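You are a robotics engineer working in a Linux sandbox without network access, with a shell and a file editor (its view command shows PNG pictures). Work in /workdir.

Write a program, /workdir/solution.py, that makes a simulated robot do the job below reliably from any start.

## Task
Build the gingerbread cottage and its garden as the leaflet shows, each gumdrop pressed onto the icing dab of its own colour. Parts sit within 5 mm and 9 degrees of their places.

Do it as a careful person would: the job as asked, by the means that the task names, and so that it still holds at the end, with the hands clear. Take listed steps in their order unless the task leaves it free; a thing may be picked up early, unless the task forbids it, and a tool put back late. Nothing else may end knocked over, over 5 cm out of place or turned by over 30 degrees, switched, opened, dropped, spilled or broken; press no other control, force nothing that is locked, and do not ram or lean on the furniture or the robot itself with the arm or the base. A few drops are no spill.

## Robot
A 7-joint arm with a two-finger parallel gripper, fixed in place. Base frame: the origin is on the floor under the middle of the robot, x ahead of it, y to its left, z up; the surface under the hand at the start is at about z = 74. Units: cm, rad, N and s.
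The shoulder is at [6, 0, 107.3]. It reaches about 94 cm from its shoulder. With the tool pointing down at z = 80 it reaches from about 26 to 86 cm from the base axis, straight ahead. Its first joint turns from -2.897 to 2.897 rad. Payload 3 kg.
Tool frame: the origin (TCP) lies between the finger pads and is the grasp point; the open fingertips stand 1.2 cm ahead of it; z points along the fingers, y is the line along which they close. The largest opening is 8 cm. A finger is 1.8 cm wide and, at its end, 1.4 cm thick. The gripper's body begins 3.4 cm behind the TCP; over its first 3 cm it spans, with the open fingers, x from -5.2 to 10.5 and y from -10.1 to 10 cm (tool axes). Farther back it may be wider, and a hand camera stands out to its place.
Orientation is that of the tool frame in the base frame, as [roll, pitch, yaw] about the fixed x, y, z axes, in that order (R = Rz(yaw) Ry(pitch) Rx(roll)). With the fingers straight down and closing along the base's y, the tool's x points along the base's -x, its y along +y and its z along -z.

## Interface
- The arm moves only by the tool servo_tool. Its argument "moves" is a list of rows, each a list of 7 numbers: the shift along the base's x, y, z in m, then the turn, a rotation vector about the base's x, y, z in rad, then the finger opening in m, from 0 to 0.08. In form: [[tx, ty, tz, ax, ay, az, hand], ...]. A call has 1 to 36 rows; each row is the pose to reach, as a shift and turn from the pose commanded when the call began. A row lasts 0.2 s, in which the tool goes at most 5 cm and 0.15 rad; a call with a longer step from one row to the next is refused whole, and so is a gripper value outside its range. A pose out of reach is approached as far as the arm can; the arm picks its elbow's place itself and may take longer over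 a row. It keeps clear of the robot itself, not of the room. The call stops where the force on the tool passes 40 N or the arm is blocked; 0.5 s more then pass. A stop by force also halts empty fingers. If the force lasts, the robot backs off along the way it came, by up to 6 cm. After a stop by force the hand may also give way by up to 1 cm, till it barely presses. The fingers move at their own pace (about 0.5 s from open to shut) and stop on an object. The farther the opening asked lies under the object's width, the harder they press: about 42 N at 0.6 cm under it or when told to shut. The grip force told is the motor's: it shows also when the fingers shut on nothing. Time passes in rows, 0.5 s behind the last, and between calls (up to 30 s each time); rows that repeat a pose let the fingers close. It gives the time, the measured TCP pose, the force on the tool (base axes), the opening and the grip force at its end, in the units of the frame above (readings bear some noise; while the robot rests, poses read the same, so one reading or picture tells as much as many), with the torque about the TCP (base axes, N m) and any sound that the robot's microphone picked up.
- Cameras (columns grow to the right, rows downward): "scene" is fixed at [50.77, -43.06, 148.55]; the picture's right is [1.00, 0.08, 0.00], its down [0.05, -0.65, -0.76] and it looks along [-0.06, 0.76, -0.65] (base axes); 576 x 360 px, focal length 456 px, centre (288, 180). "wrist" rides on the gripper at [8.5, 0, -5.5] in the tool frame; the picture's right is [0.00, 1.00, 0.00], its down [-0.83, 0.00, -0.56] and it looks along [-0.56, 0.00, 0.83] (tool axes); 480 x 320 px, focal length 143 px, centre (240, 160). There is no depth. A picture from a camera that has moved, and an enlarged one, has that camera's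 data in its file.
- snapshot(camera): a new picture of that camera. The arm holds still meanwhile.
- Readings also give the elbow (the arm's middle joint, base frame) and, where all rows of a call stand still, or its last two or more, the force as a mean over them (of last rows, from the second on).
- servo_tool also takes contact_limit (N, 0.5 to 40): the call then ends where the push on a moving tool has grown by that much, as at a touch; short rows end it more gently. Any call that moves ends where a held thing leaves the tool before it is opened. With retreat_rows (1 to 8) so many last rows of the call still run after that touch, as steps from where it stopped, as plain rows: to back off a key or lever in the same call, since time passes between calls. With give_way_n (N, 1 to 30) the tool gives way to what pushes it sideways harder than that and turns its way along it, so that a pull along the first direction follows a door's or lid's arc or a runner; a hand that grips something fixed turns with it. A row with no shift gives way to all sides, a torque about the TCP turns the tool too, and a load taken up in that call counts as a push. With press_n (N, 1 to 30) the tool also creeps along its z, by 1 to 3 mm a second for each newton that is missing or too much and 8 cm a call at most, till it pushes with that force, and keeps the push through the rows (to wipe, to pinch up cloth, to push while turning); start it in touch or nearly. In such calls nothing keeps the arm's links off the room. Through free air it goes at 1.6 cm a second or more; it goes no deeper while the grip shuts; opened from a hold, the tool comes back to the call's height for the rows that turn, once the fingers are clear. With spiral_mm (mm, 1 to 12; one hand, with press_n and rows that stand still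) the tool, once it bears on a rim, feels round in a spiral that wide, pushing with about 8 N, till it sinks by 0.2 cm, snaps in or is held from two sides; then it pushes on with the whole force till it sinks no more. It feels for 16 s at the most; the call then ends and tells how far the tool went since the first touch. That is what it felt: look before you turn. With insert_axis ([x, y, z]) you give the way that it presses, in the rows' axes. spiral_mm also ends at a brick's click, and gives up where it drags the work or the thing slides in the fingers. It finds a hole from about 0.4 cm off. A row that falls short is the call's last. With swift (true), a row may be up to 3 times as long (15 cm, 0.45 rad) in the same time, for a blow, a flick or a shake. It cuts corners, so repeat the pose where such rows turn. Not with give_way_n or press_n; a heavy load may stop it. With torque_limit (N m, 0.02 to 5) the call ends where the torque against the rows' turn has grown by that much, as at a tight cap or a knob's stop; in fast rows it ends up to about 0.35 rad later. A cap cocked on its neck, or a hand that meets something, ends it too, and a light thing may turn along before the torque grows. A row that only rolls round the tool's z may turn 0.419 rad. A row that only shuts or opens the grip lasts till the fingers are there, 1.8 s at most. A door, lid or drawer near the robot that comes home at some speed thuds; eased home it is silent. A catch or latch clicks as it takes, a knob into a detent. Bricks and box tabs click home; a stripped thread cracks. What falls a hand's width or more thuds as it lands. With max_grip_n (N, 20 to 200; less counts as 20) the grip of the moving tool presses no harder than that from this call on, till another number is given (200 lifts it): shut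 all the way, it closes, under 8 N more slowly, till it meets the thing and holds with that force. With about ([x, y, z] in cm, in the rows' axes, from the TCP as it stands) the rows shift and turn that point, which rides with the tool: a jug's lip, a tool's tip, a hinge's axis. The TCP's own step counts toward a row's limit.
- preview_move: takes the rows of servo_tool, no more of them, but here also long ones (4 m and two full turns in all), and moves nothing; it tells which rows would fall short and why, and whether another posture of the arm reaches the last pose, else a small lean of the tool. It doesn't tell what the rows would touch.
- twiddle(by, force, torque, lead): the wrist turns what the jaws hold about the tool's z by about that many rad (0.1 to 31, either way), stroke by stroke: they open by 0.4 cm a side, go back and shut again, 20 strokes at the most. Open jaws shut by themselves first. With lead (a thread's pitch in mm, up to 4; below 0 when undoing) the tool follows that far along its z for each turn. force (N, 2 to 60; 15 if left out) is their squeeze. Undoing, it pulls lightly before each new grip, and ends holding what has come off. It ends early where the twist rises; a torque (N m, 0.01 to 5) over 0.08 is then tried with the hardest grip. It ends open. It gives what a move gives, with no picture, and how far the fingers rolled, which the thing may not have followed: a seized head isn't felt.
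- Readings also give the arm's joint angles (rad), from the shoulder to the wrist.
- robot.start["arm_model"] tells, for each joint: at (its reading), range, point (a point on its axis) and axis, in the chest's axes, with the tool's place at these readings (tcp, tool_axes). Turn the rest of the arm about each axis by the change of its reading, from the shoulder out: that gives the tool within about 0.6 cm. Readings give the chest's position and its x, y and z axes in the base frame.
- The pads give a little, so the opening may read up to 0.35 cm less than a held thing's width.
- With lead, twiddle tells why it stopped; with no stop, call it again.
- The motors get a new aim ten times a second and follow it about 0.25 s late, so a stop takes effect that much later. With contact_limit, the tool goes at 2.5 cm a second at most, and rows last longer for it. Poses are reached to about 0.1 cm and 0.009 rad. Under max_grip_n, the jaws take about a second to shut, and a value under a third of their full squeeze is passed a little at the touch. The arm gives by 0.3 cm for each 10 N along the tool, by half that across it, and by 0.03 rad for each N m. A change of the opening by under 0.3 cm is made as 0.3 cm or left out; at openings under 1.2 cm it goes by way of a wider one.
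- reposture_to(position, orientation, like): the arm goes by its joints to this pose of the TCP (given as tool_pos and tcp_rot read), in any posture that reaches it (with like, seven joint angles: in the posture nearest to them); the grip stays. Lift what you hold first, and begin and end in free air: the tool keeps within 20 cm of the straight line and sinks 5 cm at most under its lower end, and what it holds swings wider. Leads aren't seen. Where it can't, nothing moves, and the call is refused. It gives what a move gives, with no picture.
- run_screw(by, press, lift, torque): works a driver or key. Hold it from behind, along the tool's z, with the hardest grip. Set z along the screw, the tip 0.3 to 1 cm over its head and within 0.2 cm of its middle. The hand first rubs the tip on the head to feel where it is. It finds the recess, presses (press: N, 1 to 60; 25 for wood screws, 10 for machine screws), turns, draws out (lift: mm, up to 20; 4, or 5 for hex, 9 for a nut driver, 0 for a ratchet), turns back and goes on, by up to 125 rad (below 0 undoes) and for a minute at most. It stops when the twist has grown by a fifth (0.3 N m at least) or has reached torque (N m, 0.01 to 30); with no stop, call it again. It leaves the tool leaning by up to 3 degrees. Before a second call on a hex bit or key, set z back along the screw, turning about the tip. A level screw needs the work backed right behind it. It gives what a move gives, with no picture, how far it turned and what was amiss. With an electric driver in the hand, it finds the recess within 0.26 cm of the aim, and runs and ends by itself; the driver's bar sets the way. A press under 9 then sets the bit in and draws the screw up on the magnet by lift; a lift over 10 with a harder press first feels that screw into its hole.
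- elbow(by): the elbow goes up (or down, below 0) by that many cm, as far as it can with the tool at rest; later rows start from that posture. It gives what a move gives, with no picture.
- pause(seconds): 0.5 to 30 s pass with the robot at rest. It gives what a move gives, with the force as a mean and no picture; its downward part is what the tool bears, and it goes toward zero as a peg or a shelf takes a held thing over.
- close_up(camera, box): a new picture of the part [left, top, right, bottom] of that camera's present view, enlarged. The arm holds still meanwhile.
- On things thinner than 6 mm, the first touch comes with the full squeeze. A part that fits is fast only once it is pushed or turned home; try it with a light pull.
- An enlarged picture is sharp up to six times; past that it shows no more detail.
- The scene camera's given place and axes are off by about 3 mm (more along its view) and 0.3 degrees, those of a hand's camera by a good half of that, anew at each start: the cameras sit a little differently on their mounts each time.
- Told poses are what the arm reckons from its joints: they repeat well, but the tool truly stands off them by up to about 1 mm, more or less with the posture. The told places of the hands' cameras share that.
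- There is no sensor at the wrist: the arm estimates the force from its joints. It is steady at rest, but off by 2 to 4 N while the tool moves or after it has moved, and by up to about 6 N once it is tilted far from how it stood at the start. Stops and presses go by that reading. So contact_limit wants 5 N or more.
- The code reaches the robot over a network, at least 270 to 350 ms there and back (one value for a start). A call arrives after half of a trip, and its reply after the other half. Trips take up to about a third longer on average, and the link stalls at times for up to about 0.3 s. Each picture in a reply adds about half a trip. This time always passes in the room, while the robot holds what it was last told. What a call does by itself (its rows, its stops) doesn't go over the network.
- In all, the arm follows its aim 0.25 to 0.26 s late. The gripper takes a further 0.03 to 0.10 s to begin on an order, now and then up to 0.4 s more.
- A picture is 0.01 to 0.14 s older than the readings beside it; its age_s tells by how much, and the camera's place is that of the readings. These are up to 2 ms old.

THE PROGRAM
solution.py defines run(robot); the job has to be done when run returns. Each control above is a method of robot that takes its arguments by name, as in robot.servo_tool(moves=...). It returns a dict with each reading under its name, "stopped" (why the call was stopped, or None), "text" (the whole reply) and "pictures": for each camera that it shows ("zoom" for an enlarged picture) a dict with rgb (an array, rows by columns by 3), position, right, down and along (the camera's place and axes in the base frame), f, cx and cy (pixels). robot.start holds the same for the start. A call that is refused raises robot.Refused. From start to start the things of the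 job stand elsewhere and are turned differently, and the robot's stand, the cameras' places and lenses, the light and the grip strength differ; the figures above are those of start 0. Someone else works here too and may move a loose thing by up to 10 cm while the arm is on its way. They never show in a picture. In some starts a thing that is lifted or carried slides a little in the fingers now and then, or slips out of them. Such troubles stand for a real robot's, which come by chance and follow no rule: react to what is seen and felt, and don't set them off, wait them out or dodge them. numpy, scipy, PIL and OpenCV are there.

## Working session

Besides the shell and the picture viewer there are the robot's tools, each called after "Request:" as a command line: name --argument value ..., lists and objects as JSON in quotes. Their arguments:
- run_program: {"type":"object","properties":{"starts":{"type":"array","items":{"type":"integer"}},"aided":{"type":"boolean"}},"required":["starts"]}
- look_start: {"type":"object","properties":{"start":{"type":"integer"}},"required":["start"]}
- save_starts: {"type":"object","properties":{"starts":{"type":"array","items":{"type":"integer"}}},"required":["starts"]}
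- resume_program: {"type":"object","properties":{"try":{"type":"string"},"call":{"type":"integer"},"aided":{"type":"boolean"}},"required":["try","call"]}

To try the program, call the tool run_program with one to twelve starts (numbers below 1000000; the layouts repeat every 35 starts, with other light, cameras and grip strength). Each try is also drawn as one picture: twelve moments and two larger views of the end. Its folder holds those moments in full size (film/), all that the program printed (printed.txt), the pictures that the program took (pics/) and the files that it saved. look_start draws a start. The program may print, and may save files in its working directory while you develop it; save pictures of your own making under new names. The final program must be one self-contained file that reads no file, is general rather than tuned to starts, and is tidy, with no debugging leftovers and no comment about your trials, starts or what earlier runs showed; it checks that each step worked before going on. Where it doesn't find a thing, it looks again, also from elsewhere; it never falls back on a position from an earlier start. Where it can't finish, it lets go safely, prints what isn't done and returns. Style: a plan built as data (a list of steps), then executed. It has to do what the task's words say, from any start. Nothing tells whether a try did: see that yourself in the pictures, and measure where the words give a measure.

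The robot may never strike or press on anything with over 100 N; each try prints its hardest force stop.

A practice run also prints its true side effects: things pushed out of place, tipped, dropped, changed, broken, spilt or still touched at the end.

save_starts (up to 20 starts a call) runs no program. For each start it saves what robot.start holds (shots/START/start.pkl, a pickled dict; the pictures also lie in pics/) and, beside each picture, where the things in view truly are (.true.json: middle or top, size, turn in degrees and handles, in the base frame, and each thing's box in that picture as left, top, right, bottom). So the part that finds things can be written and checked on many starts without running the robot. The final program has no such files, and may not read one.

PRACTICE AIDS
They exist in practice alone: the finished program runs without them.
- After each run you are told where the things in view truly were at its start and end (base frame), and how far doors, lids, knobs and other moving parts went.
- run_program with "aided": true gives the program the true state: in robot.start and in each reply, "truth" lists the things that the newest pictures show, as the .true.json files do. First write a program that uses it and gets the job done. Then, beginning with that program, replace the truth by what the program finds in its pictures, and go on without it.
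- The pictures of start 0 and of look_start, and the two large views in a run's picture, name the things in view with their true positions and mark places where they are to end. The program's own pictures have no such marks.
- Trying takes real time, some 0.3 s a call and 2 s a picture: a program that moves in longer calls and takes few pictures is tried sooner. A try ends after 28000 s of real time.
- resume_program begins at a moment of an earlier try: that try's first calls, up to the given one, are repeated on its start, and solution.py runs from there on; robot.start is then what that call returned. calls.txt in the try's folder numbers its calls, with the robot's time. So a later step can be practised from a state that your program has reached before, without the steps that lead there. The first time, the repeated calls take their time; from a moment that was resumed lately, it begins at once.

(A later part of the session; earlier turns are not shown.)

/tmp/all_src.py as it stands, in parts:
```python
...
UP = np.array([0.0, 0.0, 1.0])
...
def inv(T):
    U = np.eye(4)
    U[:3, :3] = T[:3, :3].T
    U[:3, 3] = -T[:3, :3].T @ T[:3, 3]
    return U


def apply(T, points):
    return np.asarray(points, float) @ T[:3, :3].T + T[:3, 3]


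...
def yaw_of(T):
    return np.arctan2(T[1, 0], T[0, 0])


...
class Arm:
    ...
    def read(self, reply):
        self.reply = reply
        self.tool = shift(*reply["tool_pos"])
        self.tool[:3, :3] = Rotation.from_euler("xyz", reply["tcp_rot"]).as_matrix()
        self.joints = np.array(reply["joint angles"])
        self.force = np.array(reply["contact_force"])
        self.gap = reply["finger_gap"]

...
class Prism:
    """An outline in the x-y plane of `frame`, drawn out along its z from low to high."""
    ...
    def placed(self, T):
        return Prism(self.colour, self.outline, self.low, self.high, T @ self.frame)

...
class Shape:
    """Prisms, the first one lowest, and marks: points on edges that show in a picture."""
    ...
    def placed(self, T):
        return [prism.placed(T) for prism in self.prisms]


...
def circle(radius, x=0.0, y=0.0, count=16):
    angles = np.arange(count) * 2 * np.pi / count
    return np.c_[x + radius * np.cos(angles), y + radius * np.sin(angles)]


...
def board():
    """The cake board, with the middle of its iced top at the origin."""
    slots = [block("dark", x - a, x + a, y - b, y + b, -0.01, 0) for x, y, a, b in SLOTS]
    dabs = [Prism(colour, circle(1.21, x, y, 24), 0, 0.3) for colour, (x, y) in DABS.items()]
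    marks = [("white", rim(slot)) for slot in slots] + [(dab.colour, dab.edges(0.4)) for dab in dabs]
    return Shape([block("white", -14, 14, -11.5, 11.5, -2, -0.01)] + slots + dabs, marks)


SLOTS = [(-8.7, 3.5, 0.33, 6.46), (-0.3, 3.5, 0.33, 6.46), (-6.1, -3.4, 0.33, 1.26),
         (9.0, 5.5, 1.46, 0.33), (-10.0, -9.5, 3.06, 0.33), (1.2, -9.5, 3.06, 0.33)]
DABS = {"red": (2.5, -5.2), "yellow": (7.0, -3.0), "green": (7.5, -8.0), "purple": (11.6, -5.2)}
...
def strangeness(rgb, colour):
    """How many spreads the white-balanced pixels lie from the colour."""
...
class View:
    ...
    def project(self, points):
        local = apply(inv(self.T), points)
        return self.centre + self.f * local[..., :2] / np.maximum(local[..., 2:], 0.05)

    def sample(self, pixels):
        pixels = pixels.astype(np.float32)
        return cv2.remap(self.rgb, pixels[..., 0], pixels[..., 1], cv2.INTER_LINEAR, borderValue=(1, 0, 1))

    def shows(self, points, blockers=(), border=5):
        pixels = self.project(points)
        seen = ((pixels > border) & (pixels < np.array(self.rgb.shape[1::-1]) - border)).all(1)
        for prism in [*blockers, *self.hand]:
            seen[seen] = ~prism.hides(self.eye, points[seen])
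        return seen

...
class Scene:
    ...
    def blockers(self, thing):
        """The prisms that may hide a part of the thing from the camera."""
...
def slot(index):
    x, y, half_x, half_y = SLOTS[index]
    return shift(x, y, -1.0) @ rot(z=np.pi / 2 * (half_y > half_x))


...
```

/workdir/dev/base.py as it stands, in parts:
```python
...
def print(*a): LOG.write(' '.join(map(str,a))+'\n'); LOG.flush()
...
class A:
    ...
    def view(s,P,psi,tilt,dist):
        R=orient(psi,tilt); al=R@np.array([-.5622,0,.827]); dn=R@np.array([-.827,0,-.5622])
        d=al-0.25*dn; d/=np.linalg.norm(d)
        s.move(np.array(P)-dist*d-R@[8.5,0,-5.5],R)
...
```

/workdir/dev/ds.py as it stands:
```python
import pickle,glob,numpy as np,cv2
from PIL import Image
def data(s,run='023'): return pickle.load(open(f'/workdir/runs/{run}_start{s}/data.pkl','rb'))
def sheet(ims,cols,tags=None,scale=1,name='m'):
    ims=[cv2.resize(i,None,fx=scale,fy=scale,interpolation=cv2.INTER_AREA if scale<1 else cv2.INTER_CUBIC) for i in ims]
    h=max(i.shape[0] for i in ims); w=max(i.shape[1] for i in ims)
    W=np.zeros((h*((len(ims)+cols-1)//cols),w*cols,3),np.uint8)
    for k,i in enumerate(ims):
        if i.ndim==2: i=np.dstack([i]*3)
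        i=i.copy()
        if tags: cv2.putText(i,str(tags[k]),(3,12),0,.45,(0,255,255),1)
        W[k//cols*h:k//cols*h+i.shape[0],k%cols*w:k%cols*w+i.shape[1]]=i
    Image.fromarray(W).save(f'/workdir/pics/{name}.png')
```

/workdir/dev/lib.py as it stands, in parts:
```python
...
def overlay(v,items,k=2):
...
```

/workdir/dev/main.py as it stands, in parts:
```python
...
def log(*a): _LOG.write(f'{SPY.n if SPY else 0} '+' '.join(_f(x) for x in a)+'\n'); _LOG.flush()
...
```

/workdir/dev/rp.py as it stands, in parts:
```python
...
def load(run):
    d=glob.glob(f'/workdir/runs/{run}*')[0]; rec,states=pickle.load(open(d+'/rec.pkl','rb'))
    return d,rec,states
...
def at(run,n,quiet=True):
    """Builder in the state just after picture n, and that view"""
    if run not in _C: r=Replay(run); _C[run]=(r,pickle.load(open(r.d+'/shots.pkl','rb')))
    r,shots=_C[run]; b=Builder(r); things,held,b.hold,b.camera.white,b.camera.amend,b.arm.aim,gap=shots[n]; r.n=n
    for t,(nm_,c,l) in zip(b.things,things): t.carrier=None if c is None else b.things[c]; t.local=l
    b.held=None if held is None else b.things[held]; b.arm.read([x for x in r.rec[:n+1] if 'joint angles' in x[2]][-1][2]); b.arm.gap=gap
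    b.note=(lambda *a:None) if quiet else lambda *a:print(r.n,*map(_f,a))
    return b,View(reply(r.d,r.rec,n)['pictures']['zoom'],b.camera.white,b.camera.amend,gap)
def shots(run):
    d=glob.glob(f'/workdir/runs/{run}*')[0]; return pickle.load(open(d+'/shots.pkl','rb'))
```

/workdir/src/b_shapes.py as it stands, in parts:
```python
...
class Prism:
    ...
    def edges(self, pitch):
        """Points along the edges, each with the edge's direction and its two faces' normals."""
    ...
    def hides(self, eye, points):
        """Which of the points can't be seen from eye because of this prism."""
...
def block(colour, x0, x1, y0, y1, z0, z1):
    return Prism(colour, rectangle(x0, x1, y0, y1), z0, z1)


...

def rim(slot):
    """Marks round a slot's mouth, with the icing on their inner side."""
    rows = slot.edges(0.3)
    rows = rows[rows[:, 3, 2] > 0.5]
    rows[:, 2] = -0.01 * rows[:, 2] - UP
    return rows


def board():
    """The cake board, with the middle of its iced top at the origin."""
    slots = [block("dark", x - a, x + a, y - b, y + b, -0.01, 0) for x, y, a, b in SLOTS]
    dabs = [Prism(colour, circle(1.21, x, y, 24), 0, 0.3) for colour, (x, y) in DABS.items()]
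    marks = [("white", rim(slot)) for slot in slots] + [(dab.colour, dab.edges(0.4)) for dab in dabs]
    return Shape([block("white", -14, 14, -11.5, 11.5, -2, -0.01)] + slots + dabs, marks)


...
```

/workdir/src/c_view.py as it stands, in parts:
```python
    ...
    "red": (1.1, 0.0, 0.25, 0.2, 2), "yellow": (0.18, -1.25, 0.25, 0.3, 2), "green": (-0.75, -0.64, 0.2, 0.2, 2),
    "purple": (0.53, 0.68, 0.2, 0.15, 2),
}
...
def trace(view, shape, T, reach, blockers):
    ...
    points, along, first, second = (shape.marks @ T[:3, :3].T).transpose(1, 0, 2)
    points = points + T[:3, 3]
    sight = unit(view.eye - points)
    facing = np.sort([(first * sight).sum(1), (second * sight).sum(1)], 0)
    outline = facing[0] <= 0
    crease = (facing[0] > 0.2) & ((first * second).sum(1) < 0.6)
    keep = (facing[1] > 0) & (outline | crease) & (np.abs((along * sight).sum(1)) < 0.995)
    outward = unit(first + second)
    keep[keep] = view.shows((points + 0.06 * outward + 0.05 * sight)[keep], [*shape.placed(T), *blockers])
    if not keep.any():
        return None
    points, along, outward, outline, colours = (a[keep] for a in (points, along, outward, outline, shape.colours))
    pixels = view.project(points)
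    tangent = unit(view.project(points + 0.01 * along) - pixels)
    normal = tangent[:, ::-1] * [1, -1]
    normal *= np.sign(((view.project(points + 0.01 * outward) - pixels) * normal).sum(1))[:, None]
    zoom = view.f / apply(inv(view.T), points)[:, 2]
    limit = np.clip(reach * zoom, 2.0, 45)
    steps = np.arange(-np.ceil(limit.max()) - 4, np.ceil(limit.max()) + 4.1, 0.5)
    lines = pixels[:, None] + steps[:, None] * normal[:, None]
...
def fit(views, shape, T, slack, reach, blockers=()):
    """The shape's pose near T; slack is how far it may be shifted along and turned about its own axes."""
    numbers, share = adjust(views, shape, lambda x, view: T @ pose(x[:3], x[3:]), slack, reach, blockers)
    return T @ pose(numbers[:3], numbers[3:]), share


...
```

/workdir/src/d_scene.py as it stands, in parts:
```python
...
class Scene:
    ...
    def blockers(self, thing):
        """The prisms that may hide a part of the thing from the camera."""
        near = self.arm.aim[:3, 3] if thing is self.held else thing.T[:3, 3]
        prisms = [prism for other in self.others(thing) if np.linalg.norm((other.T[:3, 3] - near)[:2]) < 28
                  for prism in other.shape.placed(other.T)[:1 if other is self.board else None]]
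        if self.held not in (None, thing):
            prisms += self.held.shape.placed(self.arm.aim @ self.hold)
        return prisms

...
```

View /workdir/pics/m.png

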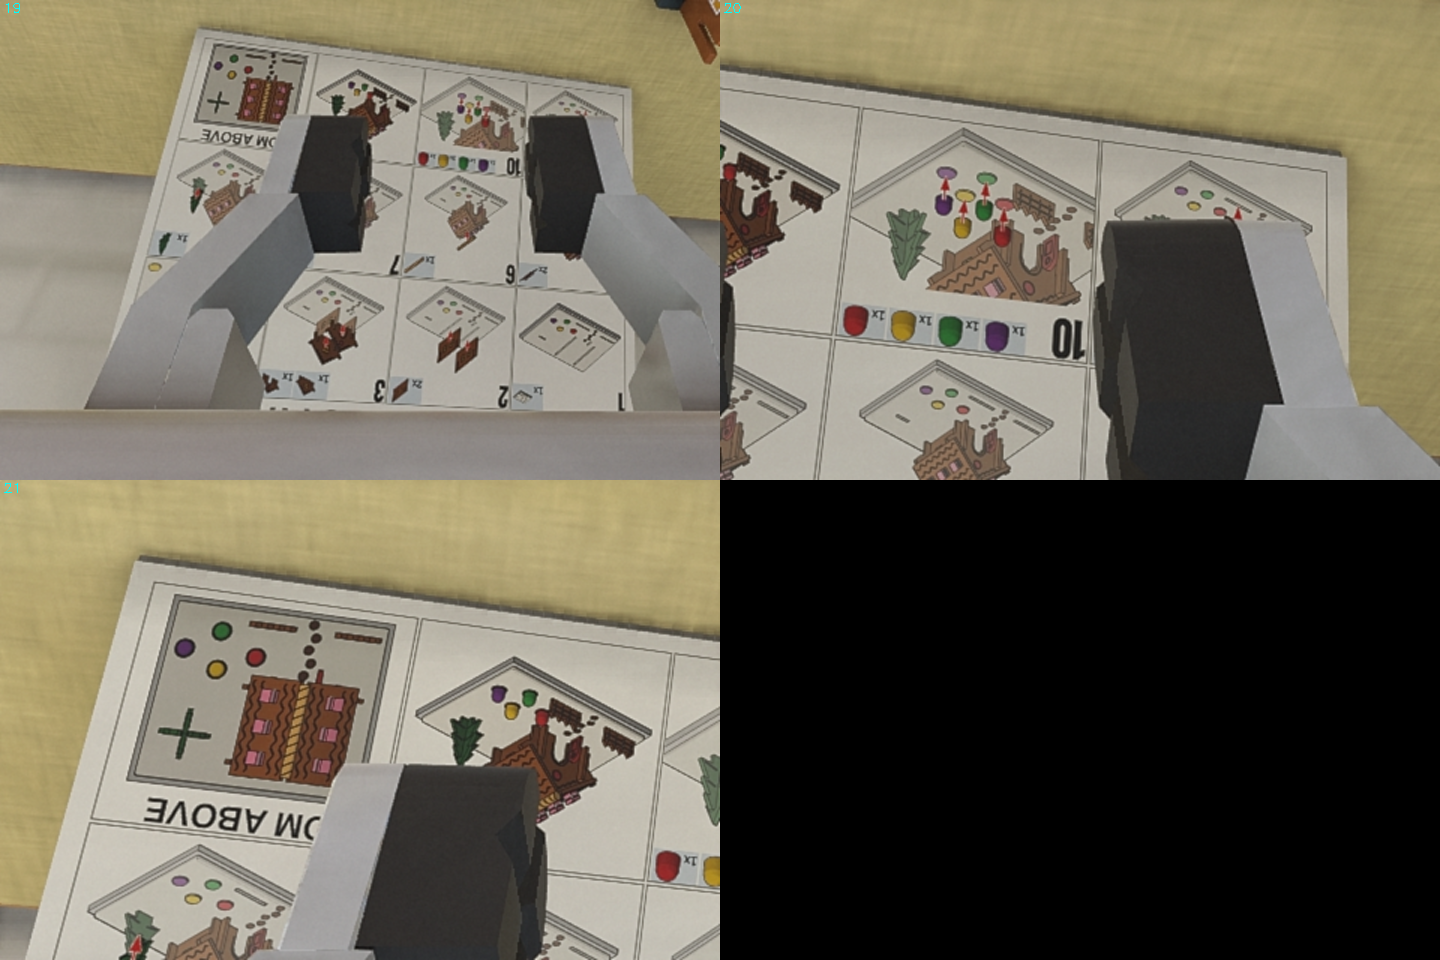

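```bash
cd /workdir/dev; grep -h "SOUND" ../runs/*/log.txt | awk '{$1="";print}' | sort | uniq -c | sort -rn | head; cat > b1.py <<'E'
from rp import *
from scipy.optimize import least_squares
rows=[];cols=[]
for run in ('028_start38','028_start50','028_start61','028_start68'):
    S=sorted(shots(run))
    for n in S:
        b,v=at(run,n)
        if b.held is None or v.f>400 or n>260: continue
        nx=min(m for m in S if m>n); T=at(run,nx)[0].board.T
        bl=b.blockers(b.board)+b.board.shape.placed(T)[:1]
        for ax,half,oth in((0,14.5,12),(1,12,14.5)):
            for sg in(-1,1):
                for t in np.arange(-oth+2,oth-1.9,2):
                    P=np.zeros(3); P[ax]=sg*half; P[1-ax]=t; P[2]=-2
                    nrm=np.zeros(3); nrm[ax]=sg
                    e=apply(inv(T),v.eye); slope=(sg*(P[ax]-e[ax]))/(e[2]+2)
                    s=np.arange(-.45,1.6,.02); pts=apply(T,P+s[:,None]*nrm)
                    if not v.shows(pts[[30,60,-1]],bl).all(): continue
                    zoom=np.linalg.norm(np.diff(v.project(pts[[0,50]]),axis=0))
                    if zoom<7: continue
                    pr=v.sample(v.project(pts)[None])[0]; st=strangeness(pr,'table')
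                    if st[-15:].max()>2.2 or st.max()<4: continue
                    g=np.log(pr[:,2]+.01)-np.log(pr[:,1]+.01); k=np.where(st>4)[0].max(); lo=np.median(g[-15:]); hi=g[max(k-6,0):k+1].max()
                    kk=np.where(g>(lo+hi)/2)[0].max()
                    rows.append((ax,sg,slope,s[kk]+.01,zoom)); cols.append(pr[max(kk-int(120/zoom),0)])
rows=np.array(rows); cols=np.array(cols); print(len(rows))
for ax in (0,1):
  for sg in (-1,1):
    r=rows[(rows[:,0]==ax)&(rows[:,1]==sg)]
    print(ax,sg,[(round(a,1),round(float(np.median(r[m,3])),2),round(float(np.std(r[m,3])),2),int(m.sum())) for a in np.arange(-1,1.7,.3) for m in [np.abs(r[:,2]-a)<.15] if m.sum()>3])
l=np.log(cols+.01); X=np.c_[l[:,0]-l[:,1],l[:,2]-l[:,1],cols.max(1)]; print(np.percentile(X,[3,16,50,84,97],axis=0))
E
python3 b1.py
```

```text
      3  SOUND heard: snap
      1  SOUND heard: pop
834
0 -1 [(np.float64(-0.4), -0.34, 0.03, 63), (np.float64(0.2), 0.02, 0.03, 193)]
0 1 [(np.float64(-0.4), -0.34, 0.03, 13), (np.float64(0.2), 0.26, 0.06, 51)]
1 -1 [(np.float64(0.2), 0.18, 0.06, 69)]
1 1 [(np.float64(-0.1), -0.06, 0.06, 335), (np.float64(0.2), 0.12, 0.06, 107)]
[[-0.054 -0.028  0.386]
 [-0.026  0.011  0.477]
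 [-0.005  0.029  0.809]
 [ 0.008  0.061  1.135]
 [ 0.029  0.104  1.248]]
```

```bash
cd /workdir/dev; cat >> b1.py <<'E'
for ax in (0,1):
  for sg in (-1,1):
    r=rows[(rows[:,0]==ax)&(rows[:,1]==sg)]
    p=np.polyfit(r[:,2],r[:,3],1); print(ax,sg,p,np.std(r[:,3]-np.polyval(p,r[:,2])),r[:,2].min(),r[:,2].max())
p=np.polyfit(rows[:,2],rows[:,3],1); e=rows[:,3]-np.polyval(p,rows[:,2]); print(p,e.std())
for a in np.arange(-.5,.5,.1):
    m=np.abs(rows[:,2]-a)<.05
    if m.sum()>3: print(round(a,1),m.sum(),np.round([np.median(e[m]),e[m].std(),np.median(rows[m,4])],3))
E
python3 b1.py | tail -16
```

```text
 [-0.026  0.011  0.477]
 [-0.005  0.029  0.809]
 [ 0.008  0.061  1.135]
 [ 0.029  0.104  1.248]]
0 -1 [ 0.896 -0.045] 0.0302902108826486 -0.38045865853761834 0.09043792103109055
0 1 [0.413 0.156] 0.28766445053159573 -0.5582080582875442 0.25031683701678104
1 -1 [ 1.37  -0.079] 0.03165047365115406 0.1584240811328153 0.29573796120099827
1 1 [ 0.836 -0.022] 0.04449500592530952 -0.12475165722998705 0.315809706334893
[ 0.828 -0.014] 0.10636798742063998
-0.4 25 [-0.045  0.034 18.565]
-0.3 51 [-0.058  0.018 15.244]
-0.1 131 [-0.015  0.04  11.914]
-0.0 204 [-0.008  0.05  15.093]
0.1 215 [-0.021  0.033 13.436]
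0.2 181 [0.02  0.061 9.257]
0.3 24 [ 0.085  0.046 10.578]
```

```bash
cd /workdir; sed -n '/STEP door/,/STEP roof/p' runs/028_start38/log.txt | grep -v "refit board" | sed 's/stopped in row \([0-9]*\):[a-z ;,'"'"']*/STOP\1 /' | cut -c1-150; sed -n '/STEP door/,/STEP roof/p' runs/028_start68/log.txt | tail -9 | cut -c1-150; cd dev; python3 v1.py 028_start38 115-154
```

```text
87 === STEP doorway gable clock 172.7
89 spot big rack 0.812 [0.0 0.0 -0.001]
89 refit big rack 0.845 [-0.034 -0.065 0.006] [-0.0 0.0 -0.009]
89 choose doorway gable 0.0 [0.0 -0.0 9.55] 0.0 1.0
94 refit doorway gable 1.0 [0.009 -0.056 0.021] [-0.003 0.001 0.0]
97 gripped 0.59 6.9
101 sight True 0.9 [-0.027 -0.008 -0.019] [0.006 -0.001 0.003] 0.095
104 sight True 0.912 [-0.022 0.005 -0.028] [0.004 -0.0 0.001] 0.061
104 entry 0 [0.019 -0.007 -0.044] 0.073
106 sight True 0.955 [-0.022 0.005 -0.032] [0.005 0.001 0.0] 0.055
106 stage None 0.085 [0.003 -0.012 0.052] [-0.8 0.6 0.5]
109 inspect 0.943 [-0.031 -0.029 -0.114] [0.0 0.01 0.001]
109 === STEP door clock 215.9
111 spot small rack 0.62 [0.0 0.0 0.0]
111 refit small rack 0.945 [0.038 0.06 0.016] [-0.0 -0.0 0.002]
111 choose door 1.424 [0.804 -0.0 4.82] 0.75 0.732
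115 refit door 1.0 [-0.301 0.07 0.053] [0.002 -0.0 -0.002]
118 gripped 0.59 6.9
122 sight True 0.935 [0.12 0.011 0.032] [-0.001 0.001 0.001] 0.131
126 sight True 1.0 [0.089 0.005 0.044] [-0.002 0.002 0.002] 0.108
126 entry 0 [-0.028 0.065 0.042] 0.102
127 STOP STOP4 [-2.5, -0.3, 2.9]
128 sight True 0.976 [-0.112 -0.017 -0.058] [0.0 -0.0 -0.0] 0.129
128 stage STOP4 0.417 [-0.118 0.04 0.396] [-2.5 -0.3 2.9]
133 sight True 0.91 [0.008 -0.0 -0.012] [-0.001 0.001 0.001] 0.02
133 entry 0 [0.061 0.019 -0.087] 0.111
135 sight True 0.884 [-0.03 -0.015 -0.002] [0.001 -0.0 -0.001] 0.037
135 stage None 0.309 [-0.084 0.061 0.288] [-2.8 -0.6 10.0]
140 sight True 0.925 [-0.052 0.005 -0.035] [-0.001 0.001 0.001] 0.064
140 entry 0.04 [0.041 -0.019 -0.097] 0.108
141 STOP STOP3 [-2.4, 1.0, 2.0]
142 sight True 0.93 [-0.041 -0.01 -0.024] [-0.001 0.0 0.001] 0.049
142 stage STOP3 0.315 [-0.01 -0.005 0.313] [-2.4 1.0 2.0]
147 sight True 0.881 [0.022 0.001 0.005] [-0.001 0.001 0.001] 0.027
147 entry -0.04 [0.041 -0.041 -0.076] 0.099
149 sight True 0.949 [0.067 -0.012 0.054] [-0.0 0.001 0.0] 0.089
149 stage None 0.1 [-0.009 0.029 -0.093] [-1.1 1.5 3.2]
151 sight True 0.939 [-0.011 -0.011 0.013] [0.001 -0.0 -0.001] 0.023
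151 stage None 0.05 [-0.023 0.013 0.029] [-1.6 0.7 2.4]
154 inspect 1.0 [-0.009 -0.008 0.004] [0.011 -0.006 0.013]
154 === STEP roof clock 283.7
127 refit board 0.862 [-0.018 0.029 -0.063] [0.0 0.0 0.001]
127 sight True 1.0 [-0.01 0.001 0.004] [-0.002 -0.0 -0.0] 0.016
127 stage None 0.116 [-0.044 0.062 0.082] [-0.5 -0.3 0.3]
129 refit board 0.679 [-0.064 -0.042 -0.048] [0.0 0.0 0.004]
129 sight True 0.0 [0.0 0.0 0.0] [0.0 0.0 0.0] 0.0
129 slid 0.0 [0.0 0.0 0.0] [0.0 0.0 0.0]
129 stage None 0.104 [-0.055 -0.009 0.08] [-1.0 -0.9 -1.1]
132 inspect 0.667 [-0.022 0.036 -0.037] [-0.007 -0.003 -0.003]
132 === STEP roof clock 268.8
```

View /workdir/pics/m.png

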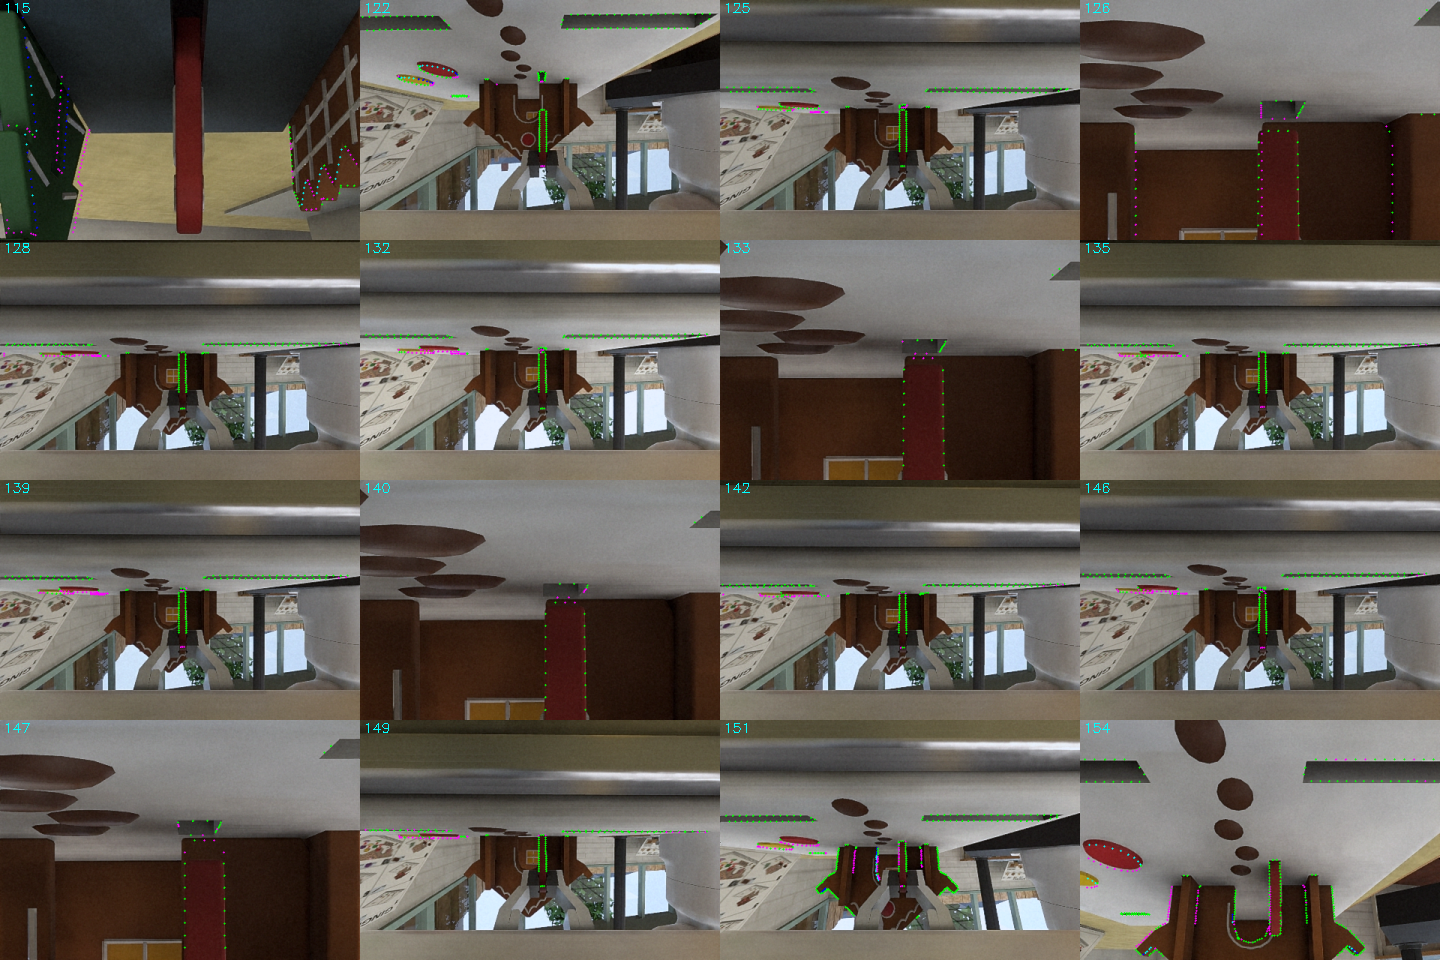

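```bash
cd /workdir; cp -r src /tmp/src_028; python3 - <<'E'
import re
def sub(f,a,b,n=1):
    s=open(f).read(); assert s.count(a)>=1,(f,a); open(f,'w').write(s.replace(a,b) if n==0 else s.replace(a,b,n))
B='src/b_shapes.py'
sub(B,'''def rim(slot):
    """Marks round a slot's mouth, with the icing on their inner side."""
    rows = slot.edges(0.3)
    rows = rows[rows[:, 3, 2] > 0.5]
    rows[:, 2] = -0.01 * rows[:, 2] - UP
    return rows
''','''def rim(prism, pitch, side):
    """Marks round the prism's top that count as an outline from anywhere above; side is -1 round a hole."""
    rows = prism.edges(pitch)
    rows = rows[rows[:, 3, 2] > 0.5]
    rows[:, 2] = 0.01 * side * rows[:, 2] - UP
    return rows
''')
sub(B,'''    marks = [("white", rim(slot)) for slot in slots] + [(dab.colour, dab.edges(0.4)) for dab in dabs]
''','''    marks = [("white", rim(slot, 0.3, -1)) for slot in slots] + [(dab.colour, dab.edges(0.4)) for dab in dabs]
    marks.append(("foil", rim(block("foil", -14.48, 14.48, -11.98, 11.98, -1.21, -1.2), 1.2, 1)))
''')
C='src/c_view.py'
sub(C,'''    "purple": (0.53, 0.68, 0.2, 0.15, 2),''','''    "purple": (0.53, 0.68, 0.2, 0.15, 2), "foil": (0, 0.04, 0.06, 0.3, 2),''')
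sub(C,'''    if not keep.any():
        return None
''','''    for prism in blockers:
        alike = keep & outline & (shape.colours == prism.colour)
        if alike.any():
            keep[alike] = ~prism.hides(view.eye, (points + 0.06 * outward - 25 * sight)[alike])
    if not keep.any():
        return None
''')
D='src/d_scene.py'
sub(D,'''                  for prism in other.shape.placed(other.T)[:1 if other is self.board else None]]''','''                  for prism in other.shape.placed(other.T) if prism.high - prism.low > 0.02]''')
E
cd dev; cat > b2.py <<'E'
from rp import *
# re-run the board fit on recorded sights; spread of the place of the slot and of the yaw
run=sys.argv[1]; S=sorted(shots(run)); d,rec,st=load(run); out=[]
for n in S:
    b,v=at(run,n)
    if b.held is None or n-1 in S: continue
    views=[v]+([at(run,n+1)[1]] if n+1 in S else [])
    if not out: T0=b.board.T
    T,share=fit(views,b.board.shape,T0,np.array([1,1,.4,.005,.005,.05])*.35,.7,b.blockers(b.board))
    e=inv(T0)@T; p=apply(inv(T0),v.tool[:3,3])*[1,1,0]
    out.append(1); print(n,b.held.name[:6],round(share,2),np.round(apply(e,p)-p,2),round(yaw_of(e),4))
E
python3 b2.py 028_start50 | paste - - | column -t -s $'\t'
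```

```text
bash: column: command not found
```

```bash
cd /workdir/dev; python3 b2.py 028_start50 | paste - - 
```

```text
31 wall 0.97 [-0.01 -0.14  0.06] 0.0016	34 wall 0.89 [-0.06 -0.05  0.07] -0.0004
37 wall 0.93 [-0.03 -0.12  0.07] 0.0025	39 wall 0.85 [-0.02 -0.13  0.07] 0.0029
54 wall 0.95 [-0.1  -0.08 -0.01] 0.0051	57 wall 0.92 [-0.1  -0.08  0.04] 0.0008
60 wall 0.91 [-0.11 -0.11  0.02] -0.0004	62 wall 0.8 [-0.12 -0.1   0.04] 0.0018
77 window 0.99 [-0.01 -0.03 -0.02] -0.0002	80 window 0.97 [-0.01 -0.07 -0.05] 0.0003
82 window 0.91 [-0.02 -0.12 -0.06] -0.0016	97 doorwa 0.97 [-0.03 -0.04  0.05] -0.0001
100 doorwa 0.96 [-0.01 -0.06  0.05] 0.0001	102 doorwa 0.97 [-0.02 -0.07  0.05] -0.0004
118 door 0.77 [-0.04  0.05 -0.09] -0.0014	121 door 0.68 [-0.01 -0.19  0.07] 0.0048
124 door 0.74 [-0.01 -0.05  0.05] -0.0005	126 door 0.77 [ 0.   -0.07  0.03] -0.0026
141 roof 0.87 [-0.05 -0.06 -0.  ] -0.0008	144 roof 0.98 [-0.09 -0.02  0.03] 0.0032
146 roof 0.8 [-0.01 -0.03  0.05] -0.0022	162 roof 0.99 [ 0.03 -0.09 -0.02] 0.0004
165 roof 0.97 [ 0.06 -0.07  0.  ] -0.0041	167 roof 0.97 [ 0.05 -0.08  0.02] -0.0033
181 wafer 1.0 [-0.03 -0.12 -0.04] 0.0019	184 wafer 0.96 [ 0.05 -0.15 -0.11] -0.0005
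186 wafer 0.96 [ 0.08 -0.13 -0.11] -0.0018	201 forked 0.96 [-0.1  -0.06 -0.02] 0.0025
204 forked 1.0 [-0.15 -0.   -0.01] 0.0057	207 forked 0.9 [-0.1  -0.02 -0.  ] 0.0006
209 forked 0.99 [-0.06 -0.03 -0.04] -0.0001	225 pointe 0.99 [-0.04 -0.14  0.03] 0.0024
228 pointe 0.95 [-0.02 -0.13  0.08] 0.0006	230 pointe 0.62 [-0.03 -0.12  0.09] 0.0006
247 fence 0.82 [-0.05 -0.06  0.  ] -0.0034	250 fence 0.94 [-0.01 -0.12  0.11] 0.0034
253 fence 0.64 [-0.02 -0.    0.02] -0.0109	255 fence 0.62 [ 0.05 -0.02 -0.02] -0.0086
271 fence 0.9 [-0.03 -0.06 -0.04] -0.0031	274 fence 0.92 [-0.02 -0.08  0.01] 0.0022
277 fence 0.9 [-0.04 -0.06 -0.06] -0.0037	279 fence 0.94 [-0.   -0.04 -0.07] -0.0022
294 red gu 0.98 [-0.01 -0.08 -0.04] 0.0068	297 red gu 0.89 [-0.02 -0.05 -0.05] 0.004
299 red gu 0.81 [-0.04 -0.02 -0.01] 0.0011	316 yellow 0.79 [-0.   -0.12 -0.03] -0.0024
319 yellow 0.84 [-0.   -0.08 -0.09] 0.0006	321 yellow 0.95 [ 0.01 -0.05 -0.07] -0.0015
341 green  0.9 [-0.06 -0.05  0.03] 0.001	344 green  0.84 [-0.03 -0.06  0.04] 0.0007
346 green  0.76 [-0.05 -0.09  0.06] 0.0024	364 purple 0.95 [-0.04 -0.02  0.05] 0.0029
367 purple 0.95 [-0.01 -0.05  0.05] 0.0004	369 purple 0.95 [-0.   -0.02  0.07] 0.0008
```

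```bash
cd /workdir/dev; cat > b3.py <<'E'
from rp import *
run=sys.argv[1]; ims=[]; ns=list(map(int,sys.argv[2:]))
for n in ns:
    b,v=at(run,n); bl=b.blockers(b.board)
    T,share=fit([v],b.board.shape,b.board.T,np.array([1,1,.4,.005,.005,.05])*.125,.25,bl); print(n,share,yaw_of(inv(b.board.T)@T))
    ims.append(overlay(v,[(b.board.shape,T,bl)],2))
sheet(ims,2,ns,.75)
E
python3 b3.py 028_start50 253 230 121 346
```

```text
253 0.6388888888888888 -0.004618057427890782
230 0.6086956521739131 -0.004213870923125182
121 0.6862745098039216 -0.004874285485084517
346 0.6727272727272727 0.0003351219714111159
```

View /workdir/pics/m.png

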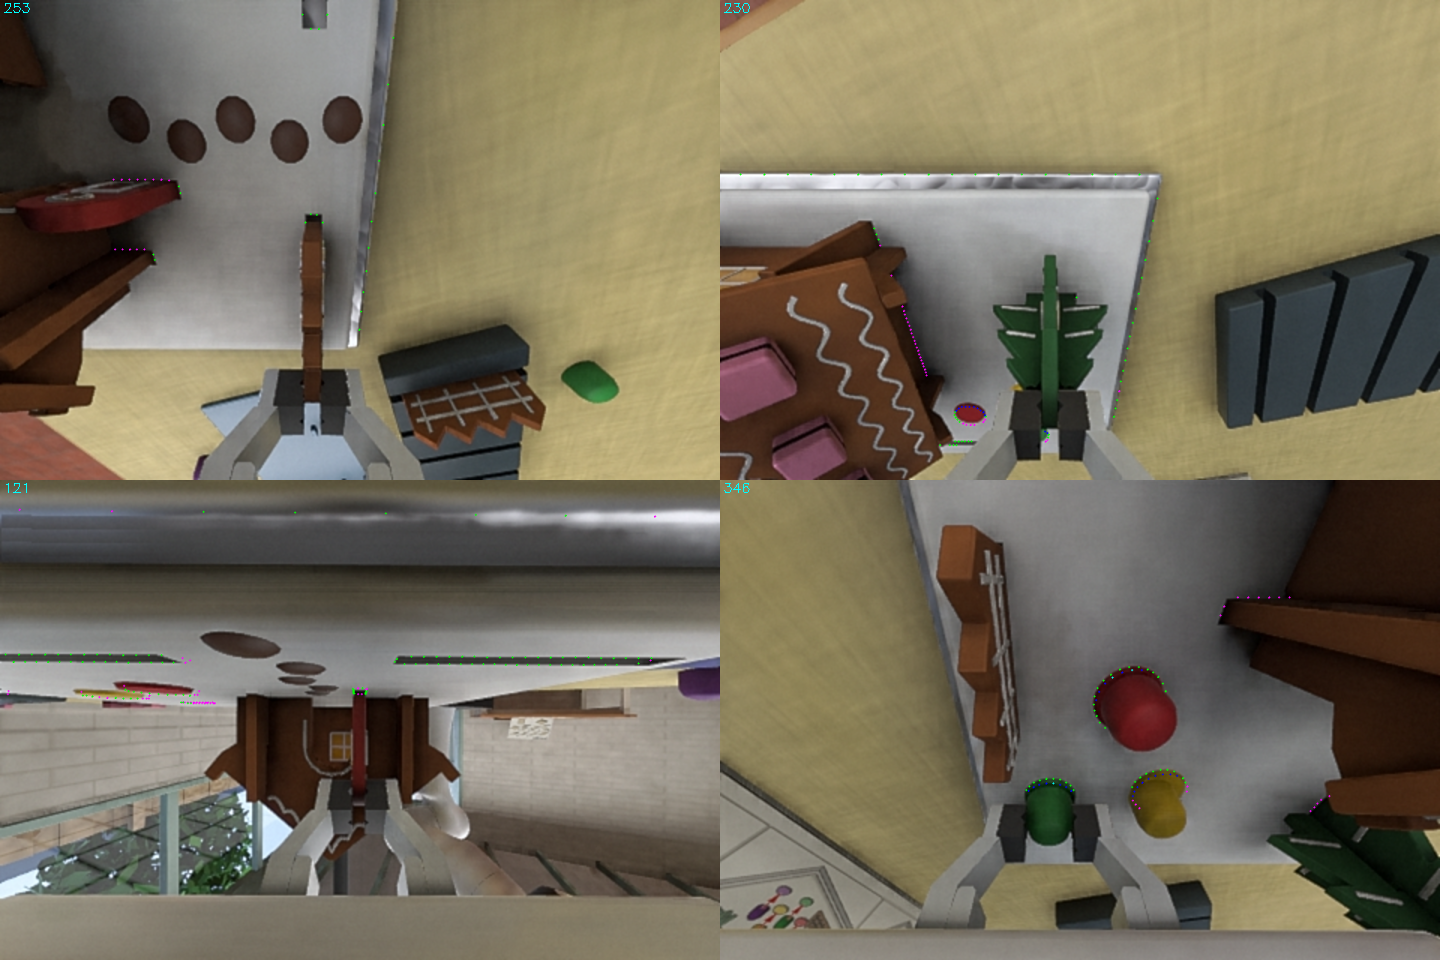

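```bash
cd /workdir; sed -i 's/view.shows((points + 0.06 \* outward + 0.05 \* sight)/view.shows((points + 0.1 * outward + 0.05 * sight)/' src/c_view.py; cd dev; cat > b4.py <<'E'
from rp import *
import lib
L=[('028_start50',n) for n in (118,121,124,126,204,294,297)]+[('028_start38',n) for n in (122,125,132,151)]
for h,r in ((.3,1.21),(.2,1.21),(.2,1.25),(.25,1.21),(.15,1.21)):
    o=[];R=[]
    for run,n in L:
        b,v=at(run,n); bl=b.blockers(b.board)
        slots = [block("dark", x - a, x + a, y - bb, y + bb, -0.01, 0) for x, y, a, bb in SLOTS]
        dabs = [Prism(colour, circle(r, x, y, 24), 0, h) for colour, (x, y) in DABS.items()]
        marks = [("white", rim(slot, 0.3, -1)) for slot in slots] + [(dab.colour, rim(dab,.4,1)) for dab in dabs]+ [(dab.colour, dab.edges(.4)) for dab in dabs]
        del marks[6:10]
        marks.append(("foil", rim(block("foil", -14.48, 14.48, -11.98, 11.98, -1.21, -1.2), 1.2, 1)))
        sh=Shape([block("white", -14, 14, -11.5, 11.5, -2, -0.01)] + slots + dabs, marks)
        T,share=fit([v],sh,b.board.T,np.array([1,1,.4,.005,.005,.05])*.125,.25,bl); o.append(share); R.append(T[2,3])
    print(h,r,np.round(o,2),np.mean(o).round(3),np.mean(R).round(3))
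E
python3 b4.py
```

```text
0.3 1.21 [0.79 0.7  0.73 0.77 0.98 1.   1.   0.91 0.71 0.65 0.76] 0.818 76.036
0.2 1.21 [0.97 0.74 0.74 0.91 1.   1.   1.   0.97 0.77 0.77 0.86] 0.885 76.045
0.2 1.25 [0.94 0.75 0.73 0.89 1.   1.   1.   0.95 0.77 0.76 0.86] 0.879 76.042
0.25 1.21 [0.97 0.73 0.75 0.88 0.99 1.   1.   0.95 0.73 0.75 0.85] 0.873 76.032
0.15 1.21 [0.96 0.76 0.77 0.94 1.   1.   1.   0.97 0.77 0.75 0.88] 0.891 76.066
```

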